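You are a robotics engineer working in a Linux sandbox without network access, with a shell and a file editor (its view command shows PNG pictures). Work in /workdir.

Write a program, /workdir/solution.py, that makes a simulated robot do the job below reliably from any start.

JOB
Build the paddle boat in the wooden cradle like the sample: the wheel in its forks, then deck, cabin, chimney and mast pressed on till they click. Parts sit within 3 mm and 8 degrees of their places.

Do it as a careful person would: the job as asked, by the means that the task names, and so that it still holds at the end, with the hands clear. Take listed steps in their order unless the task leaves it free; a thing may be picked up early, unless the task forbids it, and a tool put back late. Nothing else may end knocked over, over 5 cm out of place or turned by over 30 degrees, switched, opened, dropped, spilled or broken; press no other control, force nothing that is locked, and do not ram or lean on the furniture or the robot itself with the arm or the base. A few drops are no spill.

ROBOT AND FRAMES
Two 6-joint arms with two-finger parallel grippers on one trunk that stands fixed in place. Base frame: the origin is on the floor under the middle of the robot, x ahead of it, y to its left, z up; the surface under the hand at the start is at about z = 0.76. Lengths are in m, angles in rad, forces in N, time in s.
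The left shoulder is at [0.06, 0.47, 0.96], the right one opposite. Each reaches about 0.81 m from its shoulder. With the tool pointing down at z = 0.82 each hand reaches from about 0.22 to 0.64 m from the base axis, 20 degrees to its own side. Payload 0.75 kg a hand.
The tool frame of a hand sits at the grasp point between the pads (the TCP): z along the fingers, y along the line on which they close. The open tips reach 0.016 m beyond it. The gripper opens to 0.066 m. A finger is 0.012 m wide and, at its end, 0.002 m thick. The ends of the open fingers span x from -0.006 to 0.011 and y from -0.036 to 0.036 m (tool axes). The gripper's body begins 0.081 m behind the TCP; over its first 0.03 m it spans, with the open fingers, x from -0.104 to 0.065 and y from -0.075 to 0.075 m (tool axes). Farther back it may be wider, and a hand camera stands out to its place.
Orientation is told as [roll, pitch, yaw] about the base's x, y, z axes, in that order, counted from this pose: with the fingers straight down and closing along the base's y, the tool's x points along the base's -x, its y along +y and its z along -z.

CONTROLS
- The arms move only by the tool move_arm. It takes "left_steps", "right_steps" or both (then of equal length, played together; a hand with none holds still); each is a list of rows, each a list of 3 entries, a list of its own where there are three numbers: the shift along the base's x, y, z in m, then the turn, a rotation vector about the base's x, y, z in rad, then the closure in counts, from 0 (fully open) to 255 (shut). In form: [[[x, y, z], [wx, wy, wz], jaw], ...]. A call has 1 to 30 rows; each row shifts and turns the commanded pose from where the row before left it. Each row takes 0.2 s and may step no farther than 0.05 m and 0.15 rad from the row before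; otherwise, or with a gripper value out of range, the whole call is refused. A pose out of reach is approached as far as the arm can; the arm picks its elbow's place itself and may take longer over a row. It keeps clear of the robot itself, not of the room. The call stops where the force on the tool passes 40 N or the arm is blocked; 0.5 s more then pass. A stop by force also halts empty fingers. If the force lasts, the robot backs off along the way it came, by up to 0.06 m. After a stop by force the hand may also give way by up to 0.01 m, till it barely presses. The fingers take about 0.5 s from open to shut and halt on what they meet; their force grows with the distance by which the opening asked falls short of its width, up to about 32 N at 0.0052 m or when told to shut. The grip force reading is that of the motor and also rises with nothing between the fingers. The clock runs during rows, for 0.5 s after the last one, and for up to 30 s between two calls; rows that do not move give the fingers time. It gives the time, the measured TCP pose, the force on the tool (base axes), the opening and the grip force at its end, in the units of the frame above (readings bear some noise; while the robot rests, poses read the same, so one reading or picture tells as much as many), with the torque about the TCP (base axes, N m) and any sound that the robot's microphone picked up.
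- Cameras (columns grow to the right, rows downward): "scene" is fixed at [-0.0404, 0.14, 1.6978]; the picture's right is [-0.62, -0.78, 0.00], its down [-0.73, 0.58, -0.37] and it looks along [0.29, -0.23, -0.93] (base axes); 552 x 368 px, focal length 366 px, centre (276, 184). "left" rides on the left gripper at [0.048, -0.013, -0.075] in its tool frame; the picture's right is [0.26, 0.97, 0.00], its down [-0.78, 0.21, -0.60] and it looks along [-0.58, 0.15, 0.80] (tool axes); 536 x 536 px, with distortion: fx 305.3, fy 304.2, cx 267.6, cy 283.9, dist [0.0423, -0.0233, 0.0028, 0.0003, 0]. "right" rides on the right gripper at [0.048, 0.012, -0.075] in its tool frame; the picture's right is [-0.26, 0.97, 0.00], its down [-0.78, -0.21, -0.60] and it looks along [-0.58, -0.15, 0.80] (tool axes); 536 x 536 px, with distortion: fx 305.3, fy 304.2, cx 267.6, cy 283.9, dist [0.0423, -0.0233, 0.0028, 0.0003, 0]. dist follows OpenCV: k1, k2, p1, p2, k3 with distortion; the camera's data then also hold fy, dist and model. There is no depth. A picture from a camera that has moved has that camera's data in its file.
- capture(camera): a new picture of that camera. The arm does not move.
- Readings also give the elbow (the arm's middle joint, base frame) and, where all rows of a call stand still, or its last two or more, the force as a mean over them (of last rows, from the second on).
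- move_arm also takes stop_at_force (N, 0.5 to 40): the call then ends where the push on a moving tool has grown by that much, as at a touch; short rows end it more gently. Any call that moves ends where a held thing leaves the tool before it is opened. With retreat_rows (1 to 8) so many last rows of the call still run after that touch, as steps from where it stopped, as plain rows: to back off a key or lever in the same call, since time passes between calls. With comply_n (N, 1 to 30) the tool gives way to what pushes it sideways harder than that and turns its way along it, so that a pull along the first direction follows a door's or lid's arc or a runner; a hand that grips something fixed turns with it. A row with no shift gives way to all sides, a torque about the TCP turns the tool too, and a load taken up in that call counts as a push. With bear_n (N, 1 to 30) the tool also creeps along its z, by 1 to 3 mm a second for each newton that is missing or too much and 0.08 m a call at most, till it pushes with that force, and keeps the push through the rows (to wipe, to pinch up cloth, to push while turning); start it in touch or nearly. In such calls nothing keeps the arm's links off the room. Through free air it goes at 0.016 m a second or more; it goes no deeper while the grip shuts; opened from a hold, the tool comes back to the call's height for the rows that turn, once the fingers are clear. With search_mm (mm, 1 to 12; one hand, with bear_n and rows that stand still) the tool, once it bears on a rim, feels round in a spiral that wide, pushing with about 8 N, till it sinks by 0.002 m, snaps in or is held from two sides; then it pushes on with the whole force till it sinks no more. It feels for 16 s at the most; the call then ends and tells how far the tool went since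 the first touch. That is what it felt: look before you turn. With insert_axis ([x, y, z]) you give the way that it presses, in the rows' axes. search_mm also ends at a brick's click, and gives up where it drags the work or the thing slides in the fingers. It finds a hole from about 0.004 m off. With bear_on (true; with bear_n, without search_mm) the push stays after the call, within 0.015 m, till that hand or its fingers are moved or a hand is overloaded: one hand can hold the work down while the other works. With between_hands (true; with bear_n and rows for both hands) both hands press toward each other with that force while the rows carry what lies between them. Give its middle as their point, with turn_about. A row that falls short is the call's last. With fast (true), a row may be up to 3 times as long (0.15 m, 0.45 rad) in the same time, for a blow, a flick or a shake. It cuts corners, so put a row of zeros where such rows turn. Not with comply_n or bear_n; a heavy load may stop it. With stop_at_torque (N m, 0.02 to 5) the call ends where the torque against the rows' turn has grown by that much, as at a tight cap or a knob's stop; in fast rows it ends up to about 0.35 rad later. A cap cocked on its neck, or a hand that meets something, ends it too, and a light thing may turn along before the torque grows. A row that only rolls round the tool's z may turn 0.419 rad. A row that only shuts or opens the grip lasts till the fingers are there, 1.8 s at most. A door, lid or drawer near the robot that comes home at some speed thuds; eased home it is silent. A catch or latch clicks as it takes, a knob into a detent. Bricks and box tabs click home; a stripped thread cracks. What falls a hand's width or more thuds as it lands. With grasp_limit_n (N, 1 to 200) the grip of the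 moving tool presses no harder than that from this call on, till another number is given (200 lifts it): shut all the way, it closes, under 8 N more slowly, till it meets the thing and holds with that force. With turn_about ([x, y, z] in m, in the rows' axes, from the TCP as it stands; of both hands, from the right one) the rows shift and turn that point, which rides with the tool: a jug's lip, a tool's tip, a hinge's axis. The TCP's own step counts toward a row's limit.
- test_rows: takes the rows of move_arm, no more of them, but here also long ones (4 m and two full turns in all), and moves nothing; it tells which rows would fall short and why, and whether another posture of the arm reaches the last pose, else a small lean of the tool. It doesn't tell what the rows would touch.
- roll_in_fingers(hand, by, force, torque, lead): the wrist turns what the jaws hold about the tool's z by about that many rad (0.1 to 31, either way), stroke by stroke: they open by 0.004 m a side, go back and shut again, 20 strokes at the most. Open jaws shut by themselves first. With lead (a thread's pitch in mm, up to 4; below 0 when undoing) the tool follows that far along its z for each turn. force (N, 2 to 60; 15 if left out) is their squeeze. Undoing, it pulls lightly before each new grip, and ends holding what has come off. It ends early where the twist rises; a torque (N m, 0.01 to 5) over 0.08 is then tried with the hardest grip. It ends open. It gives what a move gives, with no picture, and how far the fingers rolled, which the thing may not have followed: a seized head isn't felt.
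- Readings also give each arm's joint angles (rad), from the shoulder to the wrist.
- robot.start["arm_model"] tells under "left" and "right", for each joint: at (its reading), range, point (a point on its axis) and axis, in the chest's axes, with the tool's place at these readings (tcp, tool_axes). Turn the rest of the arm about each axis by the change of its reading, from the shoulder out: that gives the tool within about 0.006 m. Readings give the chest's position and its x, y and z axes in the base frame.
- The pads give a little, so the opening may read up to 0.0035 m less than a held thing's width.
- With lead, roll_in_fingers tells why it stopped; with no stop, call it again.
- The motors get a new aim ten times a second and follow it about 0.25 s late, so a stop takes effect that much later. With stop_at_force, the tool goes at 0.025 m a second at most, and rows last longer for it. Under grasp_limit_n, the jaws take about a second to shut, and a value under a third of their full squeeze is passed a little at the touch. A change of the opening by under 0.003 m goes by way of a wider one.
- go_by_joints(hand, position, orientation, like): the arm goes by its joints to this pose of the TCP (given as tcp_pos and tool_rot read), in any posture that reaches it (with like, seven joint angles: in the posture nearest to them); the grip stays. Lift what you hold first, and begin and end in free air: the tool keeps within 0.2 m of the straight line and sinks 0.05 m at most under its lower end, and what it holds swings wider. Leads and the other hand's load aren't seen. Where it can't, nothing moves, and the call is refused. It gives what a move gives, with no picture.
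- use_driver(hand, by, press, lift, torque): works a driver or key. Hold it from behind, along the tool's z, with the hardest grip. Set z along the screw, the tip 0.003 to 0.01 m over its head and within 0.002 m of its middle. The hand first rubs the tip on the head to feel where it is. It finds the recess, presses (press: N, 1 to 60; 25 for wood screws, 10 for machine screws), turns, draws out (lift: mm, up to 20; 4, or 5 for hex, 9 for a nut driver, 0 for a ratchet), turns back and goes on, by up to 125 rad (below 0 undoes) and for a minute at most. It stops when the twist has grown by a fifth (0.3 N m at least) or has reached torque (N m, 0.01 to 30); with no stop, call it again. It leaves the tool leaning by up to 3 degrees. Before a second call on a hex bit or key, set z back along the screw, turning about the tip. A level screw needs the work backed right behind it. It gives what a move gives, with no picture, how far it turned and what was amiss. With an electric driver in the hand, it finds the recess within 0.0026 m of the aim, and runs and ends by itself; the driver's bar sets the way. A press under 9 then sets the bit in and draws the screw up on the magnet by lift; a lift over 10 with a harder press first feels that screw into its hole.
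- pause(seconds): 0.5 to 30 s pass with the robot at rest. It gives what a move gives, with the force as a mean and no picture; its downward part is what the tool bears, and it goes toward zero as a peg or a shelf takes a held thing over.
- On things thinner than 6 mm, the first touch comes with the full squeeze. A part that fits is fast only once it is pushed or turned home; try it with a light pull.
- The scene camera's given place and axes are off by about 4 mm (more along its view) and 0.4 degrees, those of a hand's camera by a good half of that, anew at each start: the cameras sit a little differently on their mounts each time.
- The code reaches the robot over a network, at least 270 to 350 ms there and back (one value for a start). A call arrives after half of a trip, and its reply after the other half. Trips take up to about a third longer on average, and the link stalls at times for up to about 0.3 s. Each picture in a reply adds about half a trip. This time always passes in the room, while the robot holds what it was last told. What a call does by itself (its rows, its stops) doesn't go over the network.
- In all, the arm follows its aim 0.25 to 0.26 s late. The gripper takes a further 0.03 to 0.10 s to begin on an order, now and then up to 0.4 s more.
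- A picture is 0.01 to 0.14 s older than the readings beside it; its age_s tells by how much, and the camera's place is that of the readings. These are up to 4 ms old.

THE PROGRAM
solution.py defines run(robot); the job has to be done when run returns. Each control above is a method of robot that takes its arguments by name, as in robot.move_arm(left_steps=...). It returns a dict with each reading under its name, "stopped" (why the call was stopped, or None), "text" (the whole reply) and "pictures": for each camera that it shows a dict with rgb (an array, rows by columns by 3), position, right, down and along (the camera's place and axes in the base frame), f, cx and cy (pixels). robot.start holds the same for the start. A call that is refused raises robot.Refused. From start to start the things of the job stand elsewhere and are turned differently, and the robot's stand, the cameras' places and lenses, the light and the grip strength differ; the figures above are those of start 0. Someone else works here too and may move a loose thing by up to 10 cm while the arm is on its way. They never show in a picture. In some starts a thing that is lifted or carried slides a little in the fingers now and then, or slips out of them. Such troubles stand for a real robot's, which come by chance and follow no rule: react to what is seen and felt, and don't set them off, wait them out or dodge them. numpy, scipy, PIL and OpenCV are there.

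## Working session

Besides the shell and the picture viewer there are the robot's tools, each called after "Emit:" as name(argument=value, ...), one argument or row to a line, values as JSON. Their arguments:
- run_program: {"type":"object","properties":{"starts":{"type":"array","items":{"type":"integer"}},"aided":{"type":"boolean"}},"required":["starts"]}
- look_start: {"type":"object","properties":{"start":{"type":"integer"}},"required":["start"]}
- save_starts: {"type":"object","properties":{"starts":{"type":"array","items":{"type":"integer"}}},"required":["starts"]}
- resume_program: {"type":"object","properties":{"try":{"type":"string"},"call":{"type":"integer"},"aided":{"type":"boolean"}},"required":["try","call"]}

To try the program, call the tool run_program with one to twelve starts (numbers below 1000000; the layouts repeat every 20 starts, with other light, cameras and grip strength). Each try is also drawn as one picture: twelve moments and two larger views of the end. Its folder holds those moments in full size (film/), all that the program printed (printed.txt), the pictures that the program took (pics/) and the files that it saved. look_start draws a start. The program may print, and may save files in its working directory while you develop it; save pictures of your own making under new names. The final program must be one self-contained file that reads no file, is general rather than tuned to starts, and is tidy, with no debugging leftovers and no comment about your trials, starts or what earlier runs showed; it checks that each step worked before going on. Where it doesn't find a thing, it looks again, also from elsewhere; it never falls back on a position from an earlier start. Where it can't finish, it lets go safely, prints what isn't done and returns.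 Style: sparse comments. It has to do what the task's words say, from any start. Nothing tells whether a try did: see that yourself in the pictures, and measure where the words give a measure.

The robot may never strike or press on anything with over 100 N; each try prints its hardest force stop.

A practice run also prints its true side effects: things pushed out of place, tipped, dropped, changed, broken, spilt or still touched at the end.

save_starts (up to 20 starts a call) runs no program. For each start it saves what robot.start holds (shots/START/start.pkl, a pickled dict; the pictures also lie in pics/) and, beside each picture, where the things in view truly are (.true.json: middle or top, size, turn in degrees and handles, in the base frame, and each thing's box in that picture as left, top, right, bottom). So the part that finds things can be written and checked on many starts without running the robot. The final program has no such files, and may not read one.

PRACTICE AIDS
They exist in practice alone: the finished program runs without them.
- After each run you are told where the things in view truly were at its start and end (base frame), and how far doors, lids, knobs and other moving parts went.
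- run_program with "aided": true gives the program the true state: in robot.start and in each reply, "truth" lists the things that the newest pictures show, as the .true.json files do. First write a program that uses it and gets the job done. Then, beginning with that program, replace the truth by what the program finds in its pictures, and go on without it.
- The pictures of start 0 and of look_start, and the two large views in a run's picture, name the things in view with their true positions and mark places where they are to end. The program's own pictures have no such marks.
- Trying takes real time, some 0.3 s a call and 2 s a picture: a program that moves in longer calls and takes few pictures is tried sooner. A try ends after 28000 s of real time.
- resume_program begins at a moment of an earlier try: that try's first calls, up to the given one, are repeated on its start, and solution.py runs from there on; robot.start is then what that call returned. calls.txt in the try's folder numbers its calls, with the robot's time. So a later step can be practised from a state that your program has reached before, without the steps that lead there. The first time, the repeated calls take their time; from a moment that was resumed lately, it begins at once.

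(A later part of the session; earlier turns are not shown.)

```bash
cd /workdir; wc -l src/*.py dev/*.py solution.py; cat dev/mk.sh; cat dev/log.py
```

```text
   319 src/a_geom.py
   225 src/b_parts.py
   322 src/c_view.py
   303 src/d_arm.py
   520 src/e_world.py
   225 src/f_plan.py
   559 src/g_job.py
    20 dev/a_.py
     9 dev/b_.py
    17 dev/cal1.py
    38 dev/cal2.py
    20 dev/core.py
    92 dev/e1.py
     9 dev/ed.py
    11 dev/err1.py
     6 dev/exp_tail.py
    19 dev/fing0.py
    54 dev/fing1.py
    20 dev/fing2.py
    58 dev/fit1.py
    12 dev/fit2.py
    44 dev/fit3.py
    17 dev/fit4.py
    25 dev/fit5.py
     7 dev/fr1.py
    13 dev/fr2.py
     9 dev/fr3.py
    23 dev/fr4.py
    12 dev/fr5.py
    26 dev/hs.py
    64 dev/k.py
    36 dev/kin.py
   110 dev/log.py
    24 dev/m1.py
    27 dev/m2.py
     9 dev/m3.py
     9 dev/m4.py
    15 dev/m5.py
    41 dev/m6.py
    12 dev/m7.py
    18 dev/m8.py
    20 dev/m9.py
    61 dev/models.py
    18 dev/old.py
    10 dev/ortho.py
    13 dev/plot.py
    32 dev/resume.py
    53 dev/rp.py
     8 dev/sh.py
    15 dev/sheet.py
    46 dev/st.py
    10 dev/t1.py
     9 dev/t10.py
    11 dev/t11.py
    12 dev/t12.py
    17 dev/t13.py
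    24 dev/t2.py
    14 dev/t3.py
     8 dev/t4.py
    19 dev/t5.py
    37 dev/t6.py
    17 dev/t7.py
     8 dev/t8.py
    11 dev/t9.py
    35 dev/x3.py
    69 dev/xarm.py
    31 dev/xlib.py
    25 dev/zoom.py
  2583 solution.py
  6615 total
cd /workdir; cat src/*.py dev/log.py > solution.py; python -c "import solution"


# ---- dev logging
import pickle as _pickle, time as _time, traceback as _tb
np.set_printoptions(precision=2, suppress=True, linewidth=200)
LOG = []
import io as _io
_DBG = _io.StringIO()
NOTES = []
def note(kind, **k):
    NOTES.append(dict(kind=kind, at=len(LOG), **k))
def dbg(*a):
    a = [x for x in a if x is not None]
    if a: print(f'[{len(LOG)}/{sum(l[0] == "capture" for l in LOG)}]', *[round(float(x), 2) if isinstance(x, (float, np.floating)) else x for x in a], file=_DBG, flush=True)
def mmdeg(g): return np.round(g / [1, 1, 1, DEG, DEG, DEG], 1)
def dbg2(*a): pass
class Recorder:
    def __init__(self, robot):
        self._r, self.start, self.Refused = robot, robot.start, robot.Refused
    def __getattr__(self, name):
        def f(**k):
            try:
                r = getattr(self._r, name)(**k)
            except self.Refused as e:
                LOG.append((name, k, str(e))); raise
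            LOG.append((name, k, {**r, 'pictures': {c: {a: b for a, b in p.items() if a != 'rgb'} for c, p in (r.get('pictures') or {}).items()}}))
            return r
        return f
_send = Arm.send
def _logged_send(self, aims, **o):
    q0, a0 = self.q, self.aim
    out = _send(self, aims, **o)
    note('send', side=self.side, q0=q0, aim0=a0, aims=aims, q=self.q, held=self.held and self.held.name, options=o)
    return out
Arm.send = _logged_send
_run = run
def run(robot):
    t = _time.time()
    try:
        rec = Recorder(robot); _run(rec)
    except BaseException:
        _tb.print_exc(file=__import__('sys').stdout)
    finally:
        if type(robot).__name__ != 'Replay':
            _pickle.dump(dict(start=rec.start, first=robot.start, log=LOG, notes=NOTES), open('log.pkl', 'wb'))
        open('dbg.txt', 'w').write(_DBG.getvalue())
        print('calls', len(LOG), 'pictures', sum(l[0] == 'capture' for l in LOG), 'real', round(_time.time() - t), 'cpu', round(_time.process_time()))
_JOB = []
_ji = Job.__init__
def _job_init(self, robot):
    _ji(self, robot); _JOB.append(self)
Job.__init__ = _job_init
def _npic(): return sum(l[0] == 'capture' for l in LOG)
def _snapshot():
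    W = _JOB[-1].world
    return dict(things={t.name: (t.pose, t.stay is not None, t.in_place) for t in W.things}, boat=W.boat and W.boat.pose,
                boat_parts=W.boat and W.boat.colours, table=W.table, feet=W.feet, snaps=W.link.snaps, pops=W.link.pops, pressed=_JOB[-1].pressed, skew=_JOB[-1].skew, adrift=W.adrift, clicked={t.name: t.clicked for t in W.things}, surveyed=_JOB[-1].surveyed,
                stays=[(st.pose, st.anchor, st.firm, [(a.side, q, se, w) for a, q, se, w in st.sights], next(('boat' if t is W.boat else t.name for t in W.things + [W.boat] if t and t.stay is st), None)) for st in W.stays],
                arms={a.side: dict(offsets=a.offsets, tool=a.tool, mount=a.mount, grip=a.grip, taken=a.taken, held=a.held and a.held.name, aim=a.aim, jaw=a.jaw) for a in W.arms})
_pic = Link.picture
def _logged_picture(self, camera):
    note('state', n=_npic(), **_snapshot())
    p = _pic(self, camera); p['n'] = _npic() - 1
    return p
Link.picture = _logged_picture
_vi = View.__init__
def _view_init(self, p):
    _vi(self, p); self.n = p.get('n', -1)
View.__init__ = _view_init
_fi = Fit.__init__
def _name(shape):
    W = _JOB[-1].world
    return 'boat' if W.boat and W.boat.shape is shape else next((t.name for t in W.things if t.shape is shape), None)
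def _fit_init(self, views, shape, T, firm, reaches=(8, 5, 3, 2), others=()):
    _fi(self, views, shape, T, firm, reaches, others)
    note('fit', caller=__import__('sys')._getframe(1).f_code.co_name, name=_name(shape), views=[(v.n, v.pose) for v in views], start=T, firm=firm,
         reaches=reaches, others=[(_name(s), S) for s, S in others], pose=self.pose, share=self.share, count=self.count, inner=self.inner,
         boat_parts=_JOB[-1].world.boat and _JOB[-1].world.boat.colours)
Fit.__init__ = _fit_init
_tr = Trouble.__init__
def _trouble_init(self, *a):
    _tr(self, *a)
    dbg('!!', *a)
    if _JOB: note('trouble', why=a, n=_npic(), stack=_tb.format_stack(limit=6), **_snapshot())
Trouble.__init__ = _trouble_init
_step = Job.step
def _logged_step(self):
    note('step', n=_npic(), **_snapshot())
    return _step(self)
Job.step = _logged_step
def revive(job, s):
    W = job.world; W.table = s['table']; W.feet = s['feet']; W.link.snaps = s.get('snaps', s.get('latched')); W.link.pops = s.get('pops', 0); job.pressed = s.get('pressed'); job.skew = s.get('skew', 0.0); job.surveyed = s['surveyed']
    for t in W.things: t.pose, _, t.in_place = s['things'][t.name]; t.clicked = s.get('clicked', {}).get(t.name, t.in_place)
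    if s['boat'] is not None: W.grow_boat(s['boat']); W.boat.in_place = not s.get('adrift')
    W.stays = []
    for P, A, firm, sights, name in s['stays']:
        st = Stay(A, firm); st.pose = P; st.sights = [(W.arms[a == 'right'], q, se, w) for a, q, se, w in sights]; W.stays.append(st)
        for t in W.things + [W.boat]:
            if t and ('boat' if t is W.boat else t.name) == name: t.stay = st
    for a in W.arms:
        for k, v in s['arms'][a.side].items(): setattr(a, k, v)
        a.held = next((p for p in W.parts if p.name == a.held), None)
def resume_from(run_name, at, then=None):
    def _run2(robot):
        L = _pickle.load(open('/workdir/runs/' + run_name + '/log.pkl', 'rb'))
        now, robot.start = robot.start, L['start']
        job = Job(robot); job.link.reading = now
        revive(job, next(x for x in L['notes'] if x['kind'] in ('step', 'state') and x['at'] == at))
        (then or Job.build)(job)
    globals()['_run'] = _run2
```

```bash
cd /workdir; cat src/g_job.py | head -420
```

```text
# ---------------------------------------------------------------- the job

# How far above its place a part begins to go in, and how finely it is aimed (mm, tilt and turn in degrees).
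ENTRY = {"hull": 8.0, "wheel": 22.0, "deck": 6.0, "cabin": 4.6, "chimney": 5.5, "mast": 5.5}
FINENESS = {"hull": (1.0, 1.5, 0.8), "wheel": (0.6, 2.0, 1.5), "deck": (0.6, 1.2, 0.6), "cabin": (0.5, 1.8, 1.5),
            "chimney": (0.4, 2.0, 6.0), "mast": (0.35, 1.8, 2.5)}
# Where shut fingertips press a part home, in its own frame.
TOPS = {"deck": [(-10, 0, 0), (33, 0, 0), (38, 0, 0), (42, 16, 0), (42, -16, 0), (64, 0, 0), (-24, 19, 0), (-24, -19, 0)],
        "cabin": [(0, 0, 29.5)], "chimney": [(0, 0, 38.3)], "mast": [(0, 0, 60.4)]}
FORCES = (4, 8, 12, 17, 23)
OVERVIEW = [(350, 300), (350, 80), (350, -280), (350, -80)]
MOST_STEPS, MOST_TROUBLES = 80, 6


def fineness(mm, tilt, turn):
    return firmness((mm, mm, 0.1), (tilt, tilt, turn))


class Job:
    def __init__(self, robot):
        self.link = Link(robot)
        self.arms = [Arm(self.link, side) for side in ("left", "right")]
        self.world = World(self.link, self.arms)
        self.surveyed, self.pressed, self.skew = False, None, 0.0

    # -------- finding things

    def sweep(self, points):
        """Pictures from above these points of the table."""
        world, views = self.world, []
        for arm in self.arms:
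            for point in points:
                if world.nearest_arm(np.r_[point, TABLE]) is arm:
                    views += world.views_of(arm, np.r_[point, TABLE], 310, 1)
        return views

    def survey(self):
        world, pictures = self.world, self.link.robot.start["pictures"]
        first = [arm.view(pictures[arm.side]) for arm in self.arms]
        for arm, view in zip(self.arms, first):
            arm.fit_mount([view])
        scene = world.scene()
        for thing in world.things[:3]:
            world.locate_roughly(thing, [scene])
        views = self.sweep(OVERVIEW)
        for arm, view in zip(self.arms, first):
            arm.fit_mount([view] + [v for v in views if v.arm is arm])
        for thing in world.things[:3]:
            if thing.pose is None:
                world.locate_roughly(thing, [v.arm.place_view(v) for v in views])
        if world.cradle.pose is None:
            raise Trouble("the cradle is nowhere to be seen")
        for arm in self.arms[::-1]:
            close = world.views_of(arm, world.cradle.middle(), 200, 5, spread=True)
            if not world.calibrate(arm, close):
                raise Trouble("the cradle cannot be measured")
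            views += close[:2]
        views = [world.place_scene(scene)] + [v.arm.place_view(v) for v in views]
        for thing in (world.sample, world.rack):
            world.locate_roughly(thing, views[:1])
        for thing in world.parts:
            world.locate_roughly(thing, views)
        world.note_table(views[:5])
        self.surveyed = True

    def take_stock(self):
        """Looks for all the loose parts again, since they may have been moved."""
        world = self.world
        views = self.sweep(OVERVIEW) + [world.scene()]
        for part in world.parts:
            if not part.in_place:
                world.locate_roughly(part, views)

    def inspect(self, part):
        """Looks closely at where the part is thought to be. Tells whether it is there."""
        world, middle = self.world, part.middle()
        views = world.views_of(world.nearest_arm(middle), middle, 135 + 0.8 * part.shape.radius, 2, [part])
        if not views or not world.identify(part, views):
            return False
        for other in world.placed([part]):
            if other.stay is None and not other.in_place and other is not world.sample:
                if distance(other.shape, other.pose, part.shape, part.pose) < 30:
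                    world.identify(other, [v.arm.place_view(v) for v in views], 30)
        return True

    def find(self, part):
        world = self.world
        if part.pose is not None and self.inspect(part):
            return
        grid = list(itertools.product((280, 480), range(-330, 450, 150)))
        for look in (lambda: [world.scene()], lambda: self.sweep(grid)):
            dbg("  seeking", part.name)
            part.pose, part.stay = None, None
            for T in world.likely_poses(part, look())[:3]:
                part.pose = T
                if self.inspect(part):
                    return
        part.pose = None
        raise Trouble(f"the {part.name} is nowhere to be seen")

    def confirm(self, arm, part):
        """The pose of a part that the hand is coming to."""
        before = part.pose
        T = self.world.refit(part, arm.view())
        if T is None or not self.world.alike(part, T, before, 5, 10):
            part.stay = None
            raise Trouble(f"the {part.name} is not where it was")
        return T

    def check_grip(self, arm, views=None):
        views = views or [arm.view()]
        if not self.world.measure_grip(arm, views):
            raise Trouble(f"the {arm.held.name} is not in the fingers as it was")
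        return views[0]

    # -------- taking and leaving

    def close_on(self, arm, part, T, held, width):
        """Grips a part that is at T; held is the hand's planned pose in the part's frame."""
        arm.set_jaw(0)
        if abs(arm.width - width) > 3.5 + 0.05 * width:
            raise Trouble(f"the fingers missed the {part.name}")
        grip = inv(arm.hand()) @ T
        arm.held = part
        arm.grip = arm.taken = shift(y=-(grip @ held)[1, 3]) @ grip

    def grasp(self, part, way):
        world, arm, firm = self.world, way.arm, fineness(0.9, 2.0, 2.0)
        world.park(world.other(arm))
        world.travel(arm, way.hand @ shift(z=-BACK), way.opening)
        held = inv(part.pose) @ way.hand
        H = self.confirm(arm, part) @ held
        arm.line(H @ shift(z=-28))
        T = self.confirm(arm, part)
        H = T @ held
        arm.line(shift(z=9) @ H)
        arm.poise(H, ORIGIN, firm, 9)
        poised, slack = arm.q, 0.9 if part in (world.deck, world.mast) else 1.6
        for attempt in range(4):
            arm.creep(arm.trim(H, ORIGIN, firm, [1])[0], [1], poised)
            if abs(gap(arm.hand(), H)[2]) < slack + 0.2 * attempt or arm.borne > 8:
                break
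        dbg("  at grip", attempt, mmdeg(gap(arm.hand(), H)))
        self.close_on(arm, part, T, held, way.grip.width)
        part.pose, part.stay = None, None

    def pick(self, part, way):
        self.grasp(part, way)
        part.clicked = False
        way.arm.line(shift(z=35) @ way.arm.hand())
        self.check_grip(way.arm)

    def let_go(self, arm, opening):
        part, T = arm.held, arm.hand() @ arm.grip
        part.pose, arm.held = T, None
        width = arm.width
        arm.set_jaw(opening, relax=True)
        if arm.width < opening - 2.5:
            dbg("  fingers blocked at", arm.width)
            arm.set_jaw((arm.width + width) / 2 + 0.3)
        arm.back_off(BACK)

    def goal(self, arm, T, way):
        """The hand's pose that puts the part at T as it now sits in the fingers."""
        H = T @ way.twin @ inv(arm.grip)
        if arm.held.round or (arm.held is self.world.mast and not way.final):
            axis = T[:3, 2]
            spin = rot(axis * (rotvec(way.hand[:3, :3] @ H[:3, :3].T) @ axis))
            H = pose(spin, T[:3, 3] - spin @ T[:3, 3]) @ H
        return H

    def lay_down(self, arm, way, measure=True):
        firm = fineness(3, 1.0, 4)
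        self.world.travel(arm, shift(z=25) @ self.goal(arm, way.pose, way))
        if measure:
            self.check_grip(arm)
        H = self.goal(arm, way.pose, way)
        arm.line(shift(z=9) @ H)
        arm.poise(H, ORIGIN, firm, 9)
        arm.lower([arm.trim(shift(z=z) @ H, ORIGIN, firm, [1])[0] for z in (5, 2, 0, -1.5)])
        self.let_go(arm, way.opening)

    def hand_over(self, giver, way, planned):
        world, part, taker = self.world, giver.held, way.arm
        planner = Planner(world, part)
        meeting = planner.meeting(Way(giver, planner.grip_as_held(giver), np.eye(4), np.eye(4), 0), way)
        T, twin = meeting[1:] if meeting else planned
        held = twin @ way.grip.pose
        world.travel(giver, T @ inv(giver.grip))
        own_view = self.check_grip(giver)
        T = giver.hand() @ giver.grip
        world.travel(taker, T @ held @ shift(z=-BACK), way.grip.opening)
        for back in (24, 0):
            others = [(hand_shape(round(giver.width)), giver.hand())]
            view = taker.view()
            firm = firmness(2.5, (1.5, 4, 1.5)) + depth_kept(view, giver.hand())
            fit = world.seek_held([view], part, giver.hand(), T, firm, others)
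            dbg("  other hand sees", mmdeg(gap(fit.pose, T)), fit.share, fit.count)
            if fit.share < 0.5 or fit.count < 14:
                raise Trouble(f"the {part.name} is not seen in the other hand")
            T = fit.pose
            hand = giver.hand(own_view.q)
            depth = world.fit_held([own_view], part, hand, T, firmness(2.5, 1) + depth_kept(own_view, hand), ())
            if depth.share > 0.6:
                ray = unit(part.middle(T) - view.pose[:3, 3])
                T = shift(*(ray * (ray @ (part.middle(depth.pose) - part.middle(T))))) @ T
            dbg("  depth", depth.share, np.round((T - fit.pose)[:3, 3], 1))
            taker.line(T @ held @ shift(z=-back), 8)
        dbg("  taker at", mmdeg(gap(taker.hand(), T @ held)))
        self.close_on(taker, part, T, held, way.grip.width)
        giver.held = None
        giver.set_jaw(giver.width + 14)
        giver.back_off(BACK)
        world.park(giver)
        self.check_grip(taker)

    def come_down(self, arm, part, H, firm):
        """Sets shut fingertips on a part, at H."""
        self.world.park(self.world.other(arm))
        self.world.travel(arm, shift(z=30) @ H, 0)
        if part.in_place:
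            before = part.pose
            self.world.base(arm.view())
            H = part.pose @ inv(before) @ H
        arm.poise(H, ORIGIN, firm, 10)
        arm.lower([arm.trim(shift(z=z) @ H, ORIGIN, firm, [1])[0] for z in (6, 3, 1, -1)])
        dbg("  fingertips on", part.name, np.round(gap(arm.hand(), H)[:3], 1), arm.borne)

    def drag(self, part):
        """Draws a part that cannot be gripped where it lies a little way into the open."""
        arm, H, step = Planner(self.world, part).drag()
        self.come_down(arm, part, H, fineness(0.8, 3, 6))
        part.pose, part.stay = shift(*step) @ part.pose, None
        arm.wipe(step, 3)
        arm.line(shift(z=35) @ arm.hand(), 8)

    # -------- fitting

    def look_past(self, arm, H):
        """Measures the boat from beside the place, where a long part in the hand does not hide it."""
        world, sides = self.world, []
        for side in (62, -62):
            poses = (shift(*(z * UP + side * world.cradle.pose[:3, 1])) @ H for z in (40, 55, 70, 90))
            sides += itertools.islice((B for B in poses if arm.solve(B) is not None
                                       and world.gaps(arm, B, arm.width)[0] > 13), 1)
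        for B in sorted(sides, key=lambda B: arm.strain(arm.solve(B)) + B[2, 3] / 30):
            world.travel(arm, B)
            if world.base(self.check_grip(arm)) is not None:
                return
        if sides:
            raise Trouble("the place for the part is not as it was")

    def post_watcher(self, arm):
        """Brings the other hand to where it sees the held part's place from the side, if it can get there."""
        world, other = self.world, self.world.other(arm)
        H = world.viewpoint(other, apply(world.home(arm.held), 5 * UP), 175, [arm.hand()])
        if H is None or world.route(other, other.solve(H), 66) is None:
            dbg("  no watcher")
            return None
        world.travel(other, H, 66)
        return other

    def sight(self, arm, watcher):
        """Measures the held part in the fingers, and gives its place as the hand finds it."""
        world, part = self.world, arm.held
        side = watcher and watcher.view()
        seen = side and world.base(side)
        views = [arm.view()]
        base = world.base(views[0])
        if base is None and part.name not in ("hull", "deck"):
            raise Trouble("the boat is not where it was")
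        home = world.home(part) if base is None else base @ part.home
        if seen is not None:
            side.pose = home @ inv(seen @ part.home) @ side.pose
            side.blind |= grown(side.paint(hand_shape(round(arm.width)).solids, arm.hand()), 2)
            views.append(side)
        self.check_grip(arm, views)
        return home

    def line_up(self, arm, way, watched):
        """Brings the held part to rest over its place. Gives the hand's pose at home, the point that goes in
        and the hand that looks on."""
        world, part = self.world, arm.held
        entry, firm = ENTRY[part.name], fineness(*FINENESS[part.name])
        if part.name in ("hull", "deck"):
            self.look_past(arm, self.goal(arm, world.home(part), way))
        world.travel(arm, shift(z=entry + 16) @ self.goal(arm, world.home(part), way))
        watcher = self.post_watcher(arm) if watched else None
        for look in range(5):
            H = self.goal(arm, self.sight(arm, watcher), way)
            point = apply(arm.grip, (0, 0, -entry * (part in (world.chimney, world.mast))))
            miss = arm.trim(shift(z=entry) @ H, point, firm, [1])[1]
            dbg("  look", miss)
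            if look and miss < 1.3 + 0.1 * look:
                break
            arm.poise(shift(z=entry) @ H, point, firm, 8)
        return H, point, watcher

    def insert(self, arm, H, point, watcher, may_feel):
        """Lowers the held part into its place and presses it till it clicks. Tells whether it went in."""
        world, part, link = self.world, arm.held, self.link
        entry, firm = ENTRY[part.name], fineness(*FINENESS[part.name])
        pegged = part in (world.cabin, world.chimney, world.mast)
        snaps, pops = link.snaps, link.pops
        path = [arm.trim(shift(z=entry + z) @ H, point, firm, [1])[0] for z in (4, 1, -1.5)]
        heights = np.linspace(entry - 3, -1, 2 + int(entry / 4))
        arm.lower(path + [arm.trim(shift(z=z) @ H, point, firm, [1, 3, 4, 5])[0] for z in heights])
        touch = arm.q
        for force in FORCES:
            high = (apply(arm.hand(), point) - apply(H, point))[2]
            dbg("  down", np.round(apply(arm.hand(), point) - apply(H, point), 1), link.reading[arm.side + "_force"], force)
            if link.snaps > snaps or link.pops > pops or (part.name not in TOPS and high < 2):
                return True
            if pegged and may_feel and force > 4 and high > entry - 2.5:
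                arm.feel(8, 3)
                touch, may_feel = arm.q, False
            elif force > 17 or high > 12 or (force > 8 and (high > entry - 2 or not pegged)):
                break
            else:
                arm.push(touch, point, force)
        if part.name != "hull":
            world.settle_boat()
        home = self.sight(arm, watcher)
        dbg("  seen", mmdeg(gap(arm.hand() @ arm.grip, home)))
        return world.alike(part, arm.hand() @ arm.grip, home, min(entry - 1.5, 4), 8)

    def fit_on(self, arm):
        world, part = self.world, arm.held
        for attempt in range(5):
            way = Planner(world, part).way_as_held(arm, [world.home(part)], True)
            if way is None:
                raise Trouble(f"the {part.name} cannot be fitted as it sits in the fingers")
            lined_up = self.line_up(arm, way, attempt > 0 or part in (world.chimney, world.mast))
            snaps = self.link.snaps
            try:
                went_in = self.insert(arm, *lined_up, may_feel=attempt > 1)
            finally:
                part.clicked = self.link.snaps > snaps
            world.park(world.other(arm))
            if went_in:
                self.let_go(arm, way.opening)
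                return self.check_fit(arm, part)
            arm.line(shift(z=20) @ arm.hand(), 6)
        raise Trouble(f"the {part.name} does not go in")

    def check_fit(self, arm, part):
        """Looks whether the part that was just let go sits in its place, and the boat in the cradle."""
        world, left_at = self.world, part.pose
        views = [arm.view()] + world.views_of(arm, part.middle(), 150 + part.shape.radius / 2, 1, world.parts,
                                              before=[arm.hand()])
        views = [world.trued(view) for view in views]
        if part.name != "hull":
            part.in_place, part.stay = part.clicked, Stay(left_at, SEATED)
            world.grow_boat(world.boat.pose)
            world.check_seat(views)
        starts = ((world.home(part), firmness(1.2, (1.2, 1.2, 4))), (left_at, firmness(2, 4)))
        spins = (0, 12, -12, 25, -25, 40, -40) if part is world.mast else (0,)
        fit = max((Fit(views, part.shape, T @ pose(rot_z(a * DEG)), firm, (8, 5, 3, 2), world.in_front(part))
                   for T, firm in starts for a in spins), key=lambda f: f.merit)
        dbg(" ", part.name, "sits", mmdeg(gap(inv(world.home(part)) @ fit.pose, np.eye(4))), fit.share, "snaps", self.link.snaps, "pops", self.link.pops)
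        part.pose, part.stay = fit.pose, None
        if not self.take_as_fitted(part, fit.share > 0.5):
            raise Trouble(f"the {part.name} does not sit in its place")

    def take_as_fitted(self, part, seen=True):
        """Makes a part one with the boat if it is seen in its place; it may still want a press."""
        world, home = self.world, self.world.home(part)
        lowered = shift(z=-np.clip((part.pose - home)[2, 3], 0, 2.5 * (part.name in TOPS))) @ part.pose
        if part is world.mast:
            self.skew = heading(inv(home) @ part.pose)
            lowered = lowered @ pose(rot_z(-self.skew * part.clicked))
        fitted = part.in_place = seen and world.alike(part, lowered, home, *((5, 12) if part.clicked else (2.8, 6)))
        if fitted or part.name != "hull":
            world.grow_boat(part.pose if part.name == "hull" else world.boat.pose)
        return fitted

    def turn_mast(self):
        """Turns the mast in its hole till its flag points aft."""
        world, mast = self.world, self.world.mast
        planner, T = Planner(world, mast), mast.pose @ pose(rot_z(self.skew))
        plan = planner.best(planner.ways(T, mast.grips), planner.fittings, handover=False)
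        if plan is None:
            raise Trouble("neither hand can turn the mast")
        mast.in_place = False
        world.grow_boat(world.boat.pose)
        world.begin_stay(mast, T)
        arm = plan.pick.arm
        self.grasp(mast, plan.pick)
        turn = -heading(inv(world.home(mast)) @ arm.hand() @ arm.grip)
        arm.line(arm.hand() @ arm.grip @ pose(rot_z(turn)) @ inv(arm.grip))
        self.let_go(arm, plan.end.opening)
        self.check_fit(arm, mast)

    def thumb(self, part):
        """Presses on a part that is in its place with shut fingertips, till it clicks."""
        world, ways = self.world, []
        for top, turn, lean in itertools.product(TOPS[part.name], range(0, 360, 30), (0, 12, -12, 25, -25)):
            H = part.pose @ pose(attitude(turn * DEG, lean * DEG), top)
            room = min(world.room(hand_shape(0), shift(z=z) @ H, [part, world.hull]) for z in (0, 20))
            for arm in self.arms if room > 3 else ():
                effort = Planner.effort(arm, H)
                if effort is not None:
                    ways.append((effort + (lean / 15) ** 2 + 9 * max(0, 1 - room / 8) + abs(top[0] - 8) / 20, arm, H))
        if not ways:
            return print(f"neither hand can press on the {part.name}")
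        _, arm, H = min(ways, key=lambda way: way[0])
        snaps = self.link.snaps
        self.come_down(arm, part, H, fineness(0.6 if part is world.mast else 1.2, 2.5, 5))
        touch = arm.q
        for force in FORCES[:4 if part is world.mast else None]:
            if self.link.snaps == snaps:
                arm.push(touch, ORIGIN, force)
                dbg("  thumb", force, np.round(gap(arm.hand(), H)[:3], 1), arm.borne)
        part.clicked |= self.link.snaps > snaps
        arm.line(shift(z=35) @ arm.hand(), 8)
        world.settle_boat()

    def latch(self, thoroughly=False):
```

```bash
cd /workdir; sed -n 420,560p src/g_job.py
```

```text
    def latch(self, thoroughly=False):
        """Presses on the fitted parts till as many clicks hold as there are parts that click."""
        link, parts = self.link, [p for p in self.world.parts[::-1] if p.in_place and p.name in TOPS]
        for _ in range(3):
            if not thoroughly and self.pressed == (len(parts), link.pops):
                return
            pops = link.pops
            for part in sorted(parts, key=lambda p: p.clicked):
                if thoroughly or link.snaps - link.pops < len(parts):
                    self.thumb(part)
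            self.pressed, thoroughly = (len(parts), pops), False

    def review(self):
        """Looks the boat over; a part that is gone from it is loose again."""
        world, middle = self.world, self.world.boat.middle()
        views = [world.trued(v) for v in world.views_of(world.nearest_arm(middle), middle, 190, 2, world.parts)]
        if not views:
            return
        world.check_seat(views)
        for part in [p for p in world.parts[1:] if p.in_place and not (p is world.wheel and world.deck.in_place)]:
            fit = Fit(views, part.shape, part.pose, firmness(1, 1.5), (4, 3, 2), world.in_front(part))
            dbg("  review", part.name, fit.share, fit.expected)
            if fit.expected > 30 and fit.share < 0.35:
                part.in_place = part.clicked = False
                world.grow_boat(world.boat.pose)
                raise Trouble(f"the {part.name} has left its place")

    # -------- the whole

    def carry_out(self, part, aside=False):
        plan = Planner(self.world, part).plan(aside)
        if plan is None:
            return self.drag(part)
        dbg(part.name, plan.pick.arm.side, plan.end and plan.end.arm.side, plan.end and plan.end.final, round(plan.cost, 1))
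        self.pick(part, plan.pick)
        if plan.meeting:
            self.hand_over(plan.pick.arm, plan.end, plan.meeting)
        end = plan.end or Planner(self.world, part).way_down(plan.pick.arm)
        if end.final:
            self.fit_on(end.arm)
        else:
            self.lay_down(end.arm, end)

    def step(self):
        """Does the next thing that is to be done. Tells whether there was one."""
        world = self.world
        if not self.surveyed:
            self.survey()
        if not world.adrift:
            self.latch()
        loose = [world.boat] * world.adrift + [part for part in world.parts if not part.in_place]
        for part in loose[1:]:
            if part.pose is not None and distance(part.shape, part.pose, BERTH, world.cradle.pose) < 15:
                if part.stay is None:
                    self.find(part)
                if world.on_cradle(part):
                    self.carry_out(part, aside=True)
                    return True
        if loose:
            self.find(loose[0])
            if not self.take_as_fitted(loose[0]):
                self.carry_out(loose[0])
        elif abs(self.skew) > 5.5 * DEG:
            self.turn_mast()
        else:
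            # Sounds that come together are heard as one, so after a pop the count of clicks is not sure.
            self.latch(thoroughly=self.link.pops > 0)
            self.review()
            return False
        return True

    def put_away(self, arm):
        """Lays the held part on the table, or failing that on whatever is below it."""
        world = self.world
        try:
            world.park(world.other(arm))
            self.lay_down(arm, Planner(world, arm.held).way_down(arm), measure=False)
        except Trouble as why:
            print(why)
            if arm.held:
                H = arm.hand()
                while min(world.gaps(arm, H, arm.width)) > 3 and arm.solve(shift(z=-2) @ H) is not None:
                    H = shift(z=-2) @ H
                arm.line(H)
                self.let_go(arm, min(arm.width + 12, 66))

    def free_hands(self):
        """Puts down what is still held, and lifts the hands clear."""
        for arm in self.arms:
            part = arm.held
            if part and arm.width < 2:
                T = arm.hand() @ arm.grip
                part.pose, arm.held = shift(z=TABLE + 15 - part.middle(T)[2]) @ T, None
            elif part and part.clicked:
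                self.let_go(arm, min(arm.width + 18, 66))
            if not arm.held and arm.jaw == 255:
                arm.set_jaw(min(arm.width + 14, 66))
            if min(self.world.gaps(arm, arm.hand(), arm.width)) < 22:
                arm.back_off(40)
        for arm in self.arms:
            if arm.held:
                self.put_away(arm)

    def recover(self, troubles):
        self.free_hands()
        if self.world.boat and not self.world.adrift:
            self.review()
        if self.surveyed and troubles % 3 == 0:
            self.take_stock()

    def build(self):
        world, troubles, tidy, done = self.world, 0, True, False
        for _ in range(MOST_STEPS):
            try:
                if not tidy:
                    self.recover(troubles)
                tidy = True
                done = not self.step()
            except Trouble as why:
                print(why)
                troubles, tidy = troubles + 1, False
            if done or troubles > MOST_TROUBLES:
                break
        try:
            self.free_hands()
            for arm in self.arms:
                world.park(arm)
        except Trouble as why:
            print(why)
        missing = [part.name for part in world.parts if not part.in_place]
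        if missing:
            print("Not fitted: " + ", ".join(missing))
        elif not done:
            print("All parts are on, but the boat does not sit in the cradle as the sample shows.")
        else:
            print(f"The boat is built; {self.link.snaps - self.link.pops} of {len(TOPS)} clicks were heard to hold.")


def run(robot):
    Job(robot).build()
```

Emit:
run_program(
  starts=[3,5,6,1],
)

```text
start 3: the program ran to its end; ended at 981 s after 428 calls; force stops 0; side effects: none; picture: runs/032_start3/film.png
truly, at the start (base frame, m): red hull middle [0.369, 0.31, 0.774], turned 168.0 degrees; green paddle wheel middle [0.32, 0.146, 0.779], turned -71.0 degrees; yellow deck middle [0.285, -0.199, 0.766], turned -90.0 degrees; blue cabin middle [0.399, -0.274, 0.778], turned 35.0 degrees; orange chimney middle [0.369, 0.055, 0.792], turned -83.0 degrees; purple mast middle [0.428, -0.016, 0.77], turned 0.0 degrees; glued sample boat middle [0.502, 0.076, 0.817], turned -90.0 degrees; marker pen middle [0.555, 0.1, 0.769], turned -78.0 degrees; kitchen scale tare button middle [0.519, -0.255, 0.779], slid to -0.0 (shut 0.0, open 0.002); olive towel middle [0.695, 0.199, 0.781]
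truly, at the end (base frame, m): red hull middle [0.375, 0.015, 0.784], turned -90.0 degrees; green paddle wheel middle [0.376, 0.078, 0.791], turned -90.0 degrees; yellow deck middle [0.375, 0.015, 0.798], turned -90.0 degrees; blue cabin middle [0.375, 0.005, 0.816], turned 89.0 degrees; orange chimney middle [0.375, 0.041, 0.82], turned -34.0 degrees; purple mast middle [0.375, -0.023, 0.831], turned 89.0 degrees; kitchen scale tare button middle [0.519, -0.255, 0.779], slid to -0.0 (shut 0.0, open 0.002); kitchen scale middle [0.605, -0.2, 0.769], turned -90.0 degrees; glued sample boat middle [0.502, 0.076, 0.817], turned -90.0 degrees
truly, parts that move: kitchen scale tare button slides from 0 (shut) to 2 (open) mm: -0 at the start, -0 to -0 on the way, -0 at the end; sealer timer turns from -120 (shut) to 120 (open) degrees: -51.4 at the start, -51.4 to -51.4 on the way, -51.4 at the end; tool cupboard door turns from 0 (shut) to 108 (open) degrees: 0 at the start, 0 to 0 on the way, 0 at the end; top stock drawer slides from 0 (shut) to 475 (open) mm: 0 at the start, 0 to 0 on the way, 0 at the end; sealer arm turns from -20 (shut) to 0 (open) degrees: -20 at the start, -20 to -20 on the way, -20 at the end; second stock drawer slides from 0 (shut) to 475 (open) mm: 0 at the start, 0 to 0 on the way, 0 at the end
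the fingers missed the mast
the fingers missed the mast
the fingers missed the mast
the fingers missed the mast
the fingers missed the mast
the mast is not where it was
The boat is built; 4 of 4 clicks were heard to hold.
calls 428 pictures 118 real 815 cpu 165

start 5: the program ran to its end; ended at 651 s after 298 calls; force stops 0; side effects: none; picture: runs/032_start5/film.png
truly, at the start (base frame, m): red hull middle [0.43, 0.239, 0.774], turned -51.0 degrees; green paddle wheel middle [0.38, 0.11, 0.779], turned -90.0 degrees; yellow deck middle [0.252, -0.272, 0.766], turned -95.0 degrees; blue cabin middle [0.377, -0.337, 0.778], turned 45.0 degrees; orange chimney middle [0.254, 0.033, 0.782], turned 158.0 degrees; purple mast middle [0.359, -0.1, 0.772], turned 36.0 degrees; glued sample boat middle [0.452, 0.026, 0.817], turned -90.0 degrees; marker pen middle [0.505, 0.05, 0.769], turned -78.0 degrees; olive towel middle [0.645, 0.149, 0.781]; kitchen scale tare button middle [0.469, -0.305, 0.779], slid to -0.0 (shut 0.0, open 0.002)
truly, at the end (base frame, m): red hull middle [0.325, -0.037, 0.784], turned -90.0 degrees; green paddle wheel middle [0.325, 0.026, 0.791], turned -90.0 degrees; yellow deck middle [0.325, -0.037, 0.798], turned -90.0 degrees; blue cabin middle [0.325, -0.047, 0.816], turned 90.0 degrees; orange chimney middle [0.325, -0.011, 0.82], turned 142.0 degrees; purple mast middle [0.325, -0.075, 0.831], turned 90.0 degrees; kitchen scale tare button middle [0.469, -0.305, 0.779], slid to -0.0 (shut 0.0, open 0.002); kitchen scale middle [0.555, -0.25, 0.769], turned -90.0 degrees
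truly, parts that move: kitchen scale tare button slides from 0 (shut) to 2 (open) mm: -0 at the start, -0 to -0 on the way, -0 at the end; sealer timer turns from -120 (shut) to 120 (open) degrees: -51.4 at the start, -51.4 to -51.4 on the way, -51.4 at the end; sealer arm turns from -20 (shut) to 0 (open) degrees: -20 at the start, -20 to -20 on the way, -20 at the end
the arm was stopped: stopped in row 4 (right hand): the held thing left the tool; the commanded pose is now the measured one
The boat is built; 4 of 4 clicks were heard to hold.
calls 298 pictures 94 real 512 cpu 78

start 6: the program ran to its end; ended at 621 s after 290 calls; force stops 0; side effects: none; picture: runs/032_start6/film.png
truly, at the start (base frame, m): red hull middle [0.355, 0.258, 0.774], turned 20.0 degrees; green paddle wheel middle [0.409, 0.104, 0.779], turned -128.0 degrees; yellow deck middle [0.307, -0.251, 0.766], turned -101.0 degrees; blue cabin middle [0.526, -0.115, 0.778], turned -55.0 degrees; orange chimney middle [0.462, -0.193, 0.782], turned 91.0 degrees; purple mast middle [0.405, -0.159, 0.768], turned -19.0 degrees; glued sample boat middle [0.502, 0.026, 0.817], turned -90.0 degrees; marker pen middle [0.555, 0.05, 0.769], turned -78.0 degrees; kitchen scale tare button middle [0.519, -0.305, 0.779], slid to -0.0 (shut 0.0, open 0.002); olive towel middle [0.695, 0.15, 0.781]
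truly, at the end (base frame, m): red hull middle [0.375, -0.035, 0.784], turned -91.0 degrees; green paddle wheel middle [0.374, 0.028, 0.791], turned -91.0 degrees; yellow deck middle [0.375, -0.035, 0.798], turned -90.0 degrees; blue cabin middle [0.375, -0.046, 0.816], turned -91.0 degrees; orange chimney middle [0.375, -0.01, 0.82], turned 133.0 degrees; purple mast middle [0.374, -0.074, 0.831], turned 91.0 degrees; kitchen scale tare button middle [0.519, -0.305, 0.779], slid to -0.0 (shut 0.0, open 0.002); kitchen scale middle [0.605, -0.25, 0.769], turned -90.0 degrees
truly, parts that move: kitchen scale tare button slides from 0 (shut) to 2 (open) mm: -0 at the start, -0 to -0 on the way, -0 at the end; sealer timer turns from -120 (shut) to 120 (open) degrees: -51.4 at the start, -51.4 to -51.4 on the way, -51.4 at the end; sealer arm turns from -20 (shut) to 0 (open) degrees: -20 at the start, -20 to -20 on the way, -20 at the end
The boat is built; 4 of 4 clicks were heard to hold.
calls 290 pictures 90 real 492 cpu 68

start 1: the program ran to its end; ended at 631 s after 294 calls; force stops 0; side effects: none; picture: runs/032_start1/film.png
truly, at the start (base frame, m): red hull middle [0.393, 0.327, 0.774], turned -9.0 degrees; green paddle wheel middle [0.471, 0.204, 0.779], turned -105.0 degrees; yellow deck middle [0.415, -0.221, 0.766], turned 169.0 degrees; blue cabin middle [0.471, -0.088, 0.778], turned -14.0 degrees; orange chimney middle [0.582, -0.024, 0.782], turned -106.0 degrees; purple mast middle [0.438, 0.009, 0.774], turned -126.0 degrees; glued sample boat middle [0.552, 0.126, 0.817], turned -90.0 degrees; marker pen middle [0.605, 0.15, 0.769], turned -78.0 degrees; kitchen scale tare button middle [0.569, -0.205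, 0.779], slid to -0.0 (shut 0.0, open 0.002); olive towel middle [0.745, 0.249, 0.781]
truly, at the end (base frame, m): red hull middle [0.425, 0.064, 0.784], turned -90.0 degrees; green paddle wheel middle [0.423, 0.127, 0.791], turned -90.0 degrees; yellow deck middle [0.425, 0.064, 0.798], turned -90.0 degrees; blue cabin middle [0.425, 0.053, 0.816], turned 90.0 degrees; orange chimney middle [0.425, 0.089, 0.82], turned -76.0 degrees; purple mast middle [0.425, 0.025, 0.831], turned 91.0 degrees; kitchen scale tare button middle [0.569, -0.205, 0.779], slid to -0.0 (shut 0.0, open 0.002); glued sample boat middle [0.552, 0.126, 0.817], turned -90.0 degrees
truly, parts that move: kitchen scale tare button slides from 0 (shut) to 2 (open) mm: -0 at the start, -0 to -0 on the way, -0 at the end; sealer timer turns from -120 (shut) to 120 (open) degrees: -51.4 at the start, -51.4 to -51.4 on the way, -51.4 at the end; sealer arm turns from -20 (shut) to 0 (open) degrees: -20 at the start, -20 to -20 on the way, -20 at the end
The boat is built; 4 of 4 clicks were heard to hold.
calls 294 pictures 93 real 500 cpu 82
```

```bash
cd /workdir; cp -r src keep/src032; cat runs/032_start3/dbg.txt | cut -c1-200
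```

```text
[37/17] chimney left left False 0.2
[45/19]   at grip 1 [ 2.4 -0.6  1.3  0.1 -0.7 -0.3]
[60/23] mast right 5.9
[69/25]   at grip 2 [ 0.4  1.   0.9 -0.   0.1  0.2]
[70/25] !! the fingers missed the mast
[72/25] mast right 5.9
[83/27]   at grip 2 [-0.6  1.1  1.2 -0.2  0.1  0.2]
[84/27] !! the fingers missed the mast
[86/27] mast right 5.8
[96/29]   at grip 1 [ 0.3  1.5  1.  -0.1 -0.4 -0.3]
[97/29] !! the fingers missed the mast
[115/36] mast right 5.9
[125/38]   at grip 2 [ 0.2  1.3  0.8 -0.3  0.2  0.2]
[126/38] !! the fingers missed the mast
[128/38] mast right 5.9
[140/40]   at grip 3 [-0.7  0.9  2.5  0.3  0.1  0.1]
[141/40] !! the fingers missed the mast
[143/40] mast right 6.0
[145/41] !! the mast is not where it was
[166/48]   fingertips on mast [1.5 1.2 3.1] 6.4
[173/50] hull left left True 0.9
[180/52]   at grip 0 [ 0.2  1.   0.5  0.3  0.7 -0. ]
[187/55]   look 6.26
[189/56]   look 1.25
[190/56]   down [-0.4 -0.4  0.3] [-3.5, 3.6, 6.2] 4
[195/58]   hull sits [ 0.4  0.6 -0.  -0.3  0.1 -0.1] 0.91 snaps 0 pops 0
[199/60] wheel left left True 0.1
[206/62]   at grip 0 [ 0.2 -0.2 -0.4 -0.3 -0.  -0.3]
[211/64]   look 8.93
[213/65]   look 0.62
[214/65]   down [ 0.9 -1.5 -0.2] [1.7, -2.1, 4.0] 4
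[219/67]   seat [-0.3 -0.  -0.   0.2  0.5 -0.8] 0.82 305
[219/67]   wheel sits [   1.     0.1   -0.3  136.4 -116.1    2. ] 0.68 snaps 0 pops 0
[224/69] deck right right True 1.5
[232/71]   at grip 0 [ 1.2  1.1  0.4  0.1 -0.3  0. ]
[239/74]   look 6.62
[241/75]   look 0.9
[242/75]   down [-0.6  0.1  2.4] [-2.0, -2.6, 3.7] 4
[243/75]   down [-0.8  0.   2.1] [7.7, 10.4, 2.8] 8
[244/75]   heard snap
[244/75]   down [-0.8  0.2  1.7] [2.9, 3.0, 4.0] 12
[249/77]   seat [ 0.3  0.1  0.2 -0.5 -0.  -0.1] 0.83 609
[249/77]   deck sits [ 0.  -0.   0.1  0.  -0.  -0. ] 0.91 snaps 1 pops 0
[253/79] cabin right right True 1.0
[262/81]   at grip 0 [-0.4 -1.8 -0.9  0.1  1.  -0.1]
[267/83]   look 5.23
[274/84]   look 1.66
[278/85]   look 2.04
[287/86]   look 1.4
[288/86]   down [-1.1  1.   2.9] [-7.7, -10.6, 5.6] 4
[289/86]   down [-1.1  1.1  0.7] [7.6, 9.5, 2.1] 8
[290/86]   down [-1.1  1.   0.5] [6.6, 8.7, 2.8] 12
[291/86]   heard snap
[291/86]   down [-0.9  1.2 -0.1] [9.7, 13.0, 5.9] 17
[296/88]   seat [ 0.7 -0.5  0.3 -0.3 -0.   0.2] 0.86 783
[296/88]   cabin sits [-0.1  0.4 -0.1  1.1  0.3 -0.4] 0.89 snaps 2 pops 0
[301/90] chimney left left True 0.4
[308/92]   at grip 0 [ 0.1  0.6 -0.2  0.4  0.2  0.2]
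[312/93]   no watcher
[313/94]   look 15.97
[317/95]   look 3.9
[321/96]   look 4.49
[327/97]   look 1.74
[337/98]   look 3.36
[343/98]   down [-0.1 -0.8  1.2] [-2.2, 2.8, 3.5] 4
[344/98]   heard snap
[344/98]   down [-0.6  0.2  0.6] [4.1, -4.5, 0.3] 8
[349/100]   seat [-0.4 -0.3  0.4  0.1 -0.  -0.1] 0.79 725
[349/100]   chimney sits [-0.  -0.1  0.6  0.2  0.2 46.6] 0.86 snaps 3 pops 0
[354/102] mast right left True 10.7
[363/104]   at grip 0 [ 0.6  0.8  0.9 -0.2 -0.1 -0.1]
[366/105]   slid [ 0.4 -0.1 -1.8 -4.3  5.8  1. ] 0.91
[370/107]   other hand sees [-1.  -5.  -0.1 -1.3 -1.5 -1.8] 0.9 101
[370/107]   depth 0.82 [-0.3  1.   1.1]
[372/108]   other hand sees [ 0.1 -0.4  0.4  0.1 -0.1  0. ] 0.89 105
[372/108]   depth 0.82 [ 0. -0. -0.]
[373/108]   taker at [-1.4  0.4 -0.7 -0.1  0.1 -0.2]
[379/109]   no watcher
[380/110]   look 15.97
[384/111]   look 1.96
[389/112]   look 1.73
[398/113]   look 2.44
[408/114]   look 1.93
[418/114]   heard snap
[418/114]   down [-0.8  0.1  0.8] [-7.5, 10.2, 1.6] 4
[423/116]   seat [-0.9 -0.5  0.3  0.1 -0.2 -0.2] 0.88 762
[423/116]   mast sits [-0.2 -0.1  0.  -0.2  0.2 -0. ] 0.94 snaps 4 pops 0
[427/118]   seat [-1.1 -0.5  0.1  0.   0.  -0.2] 0.74 966
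[427/118]   review deck 0.74 382
[427/118]   review cabin 0.96 357
[427/118]   review chimney 0.69 218
[427/118]   review mast 0.92 253
```

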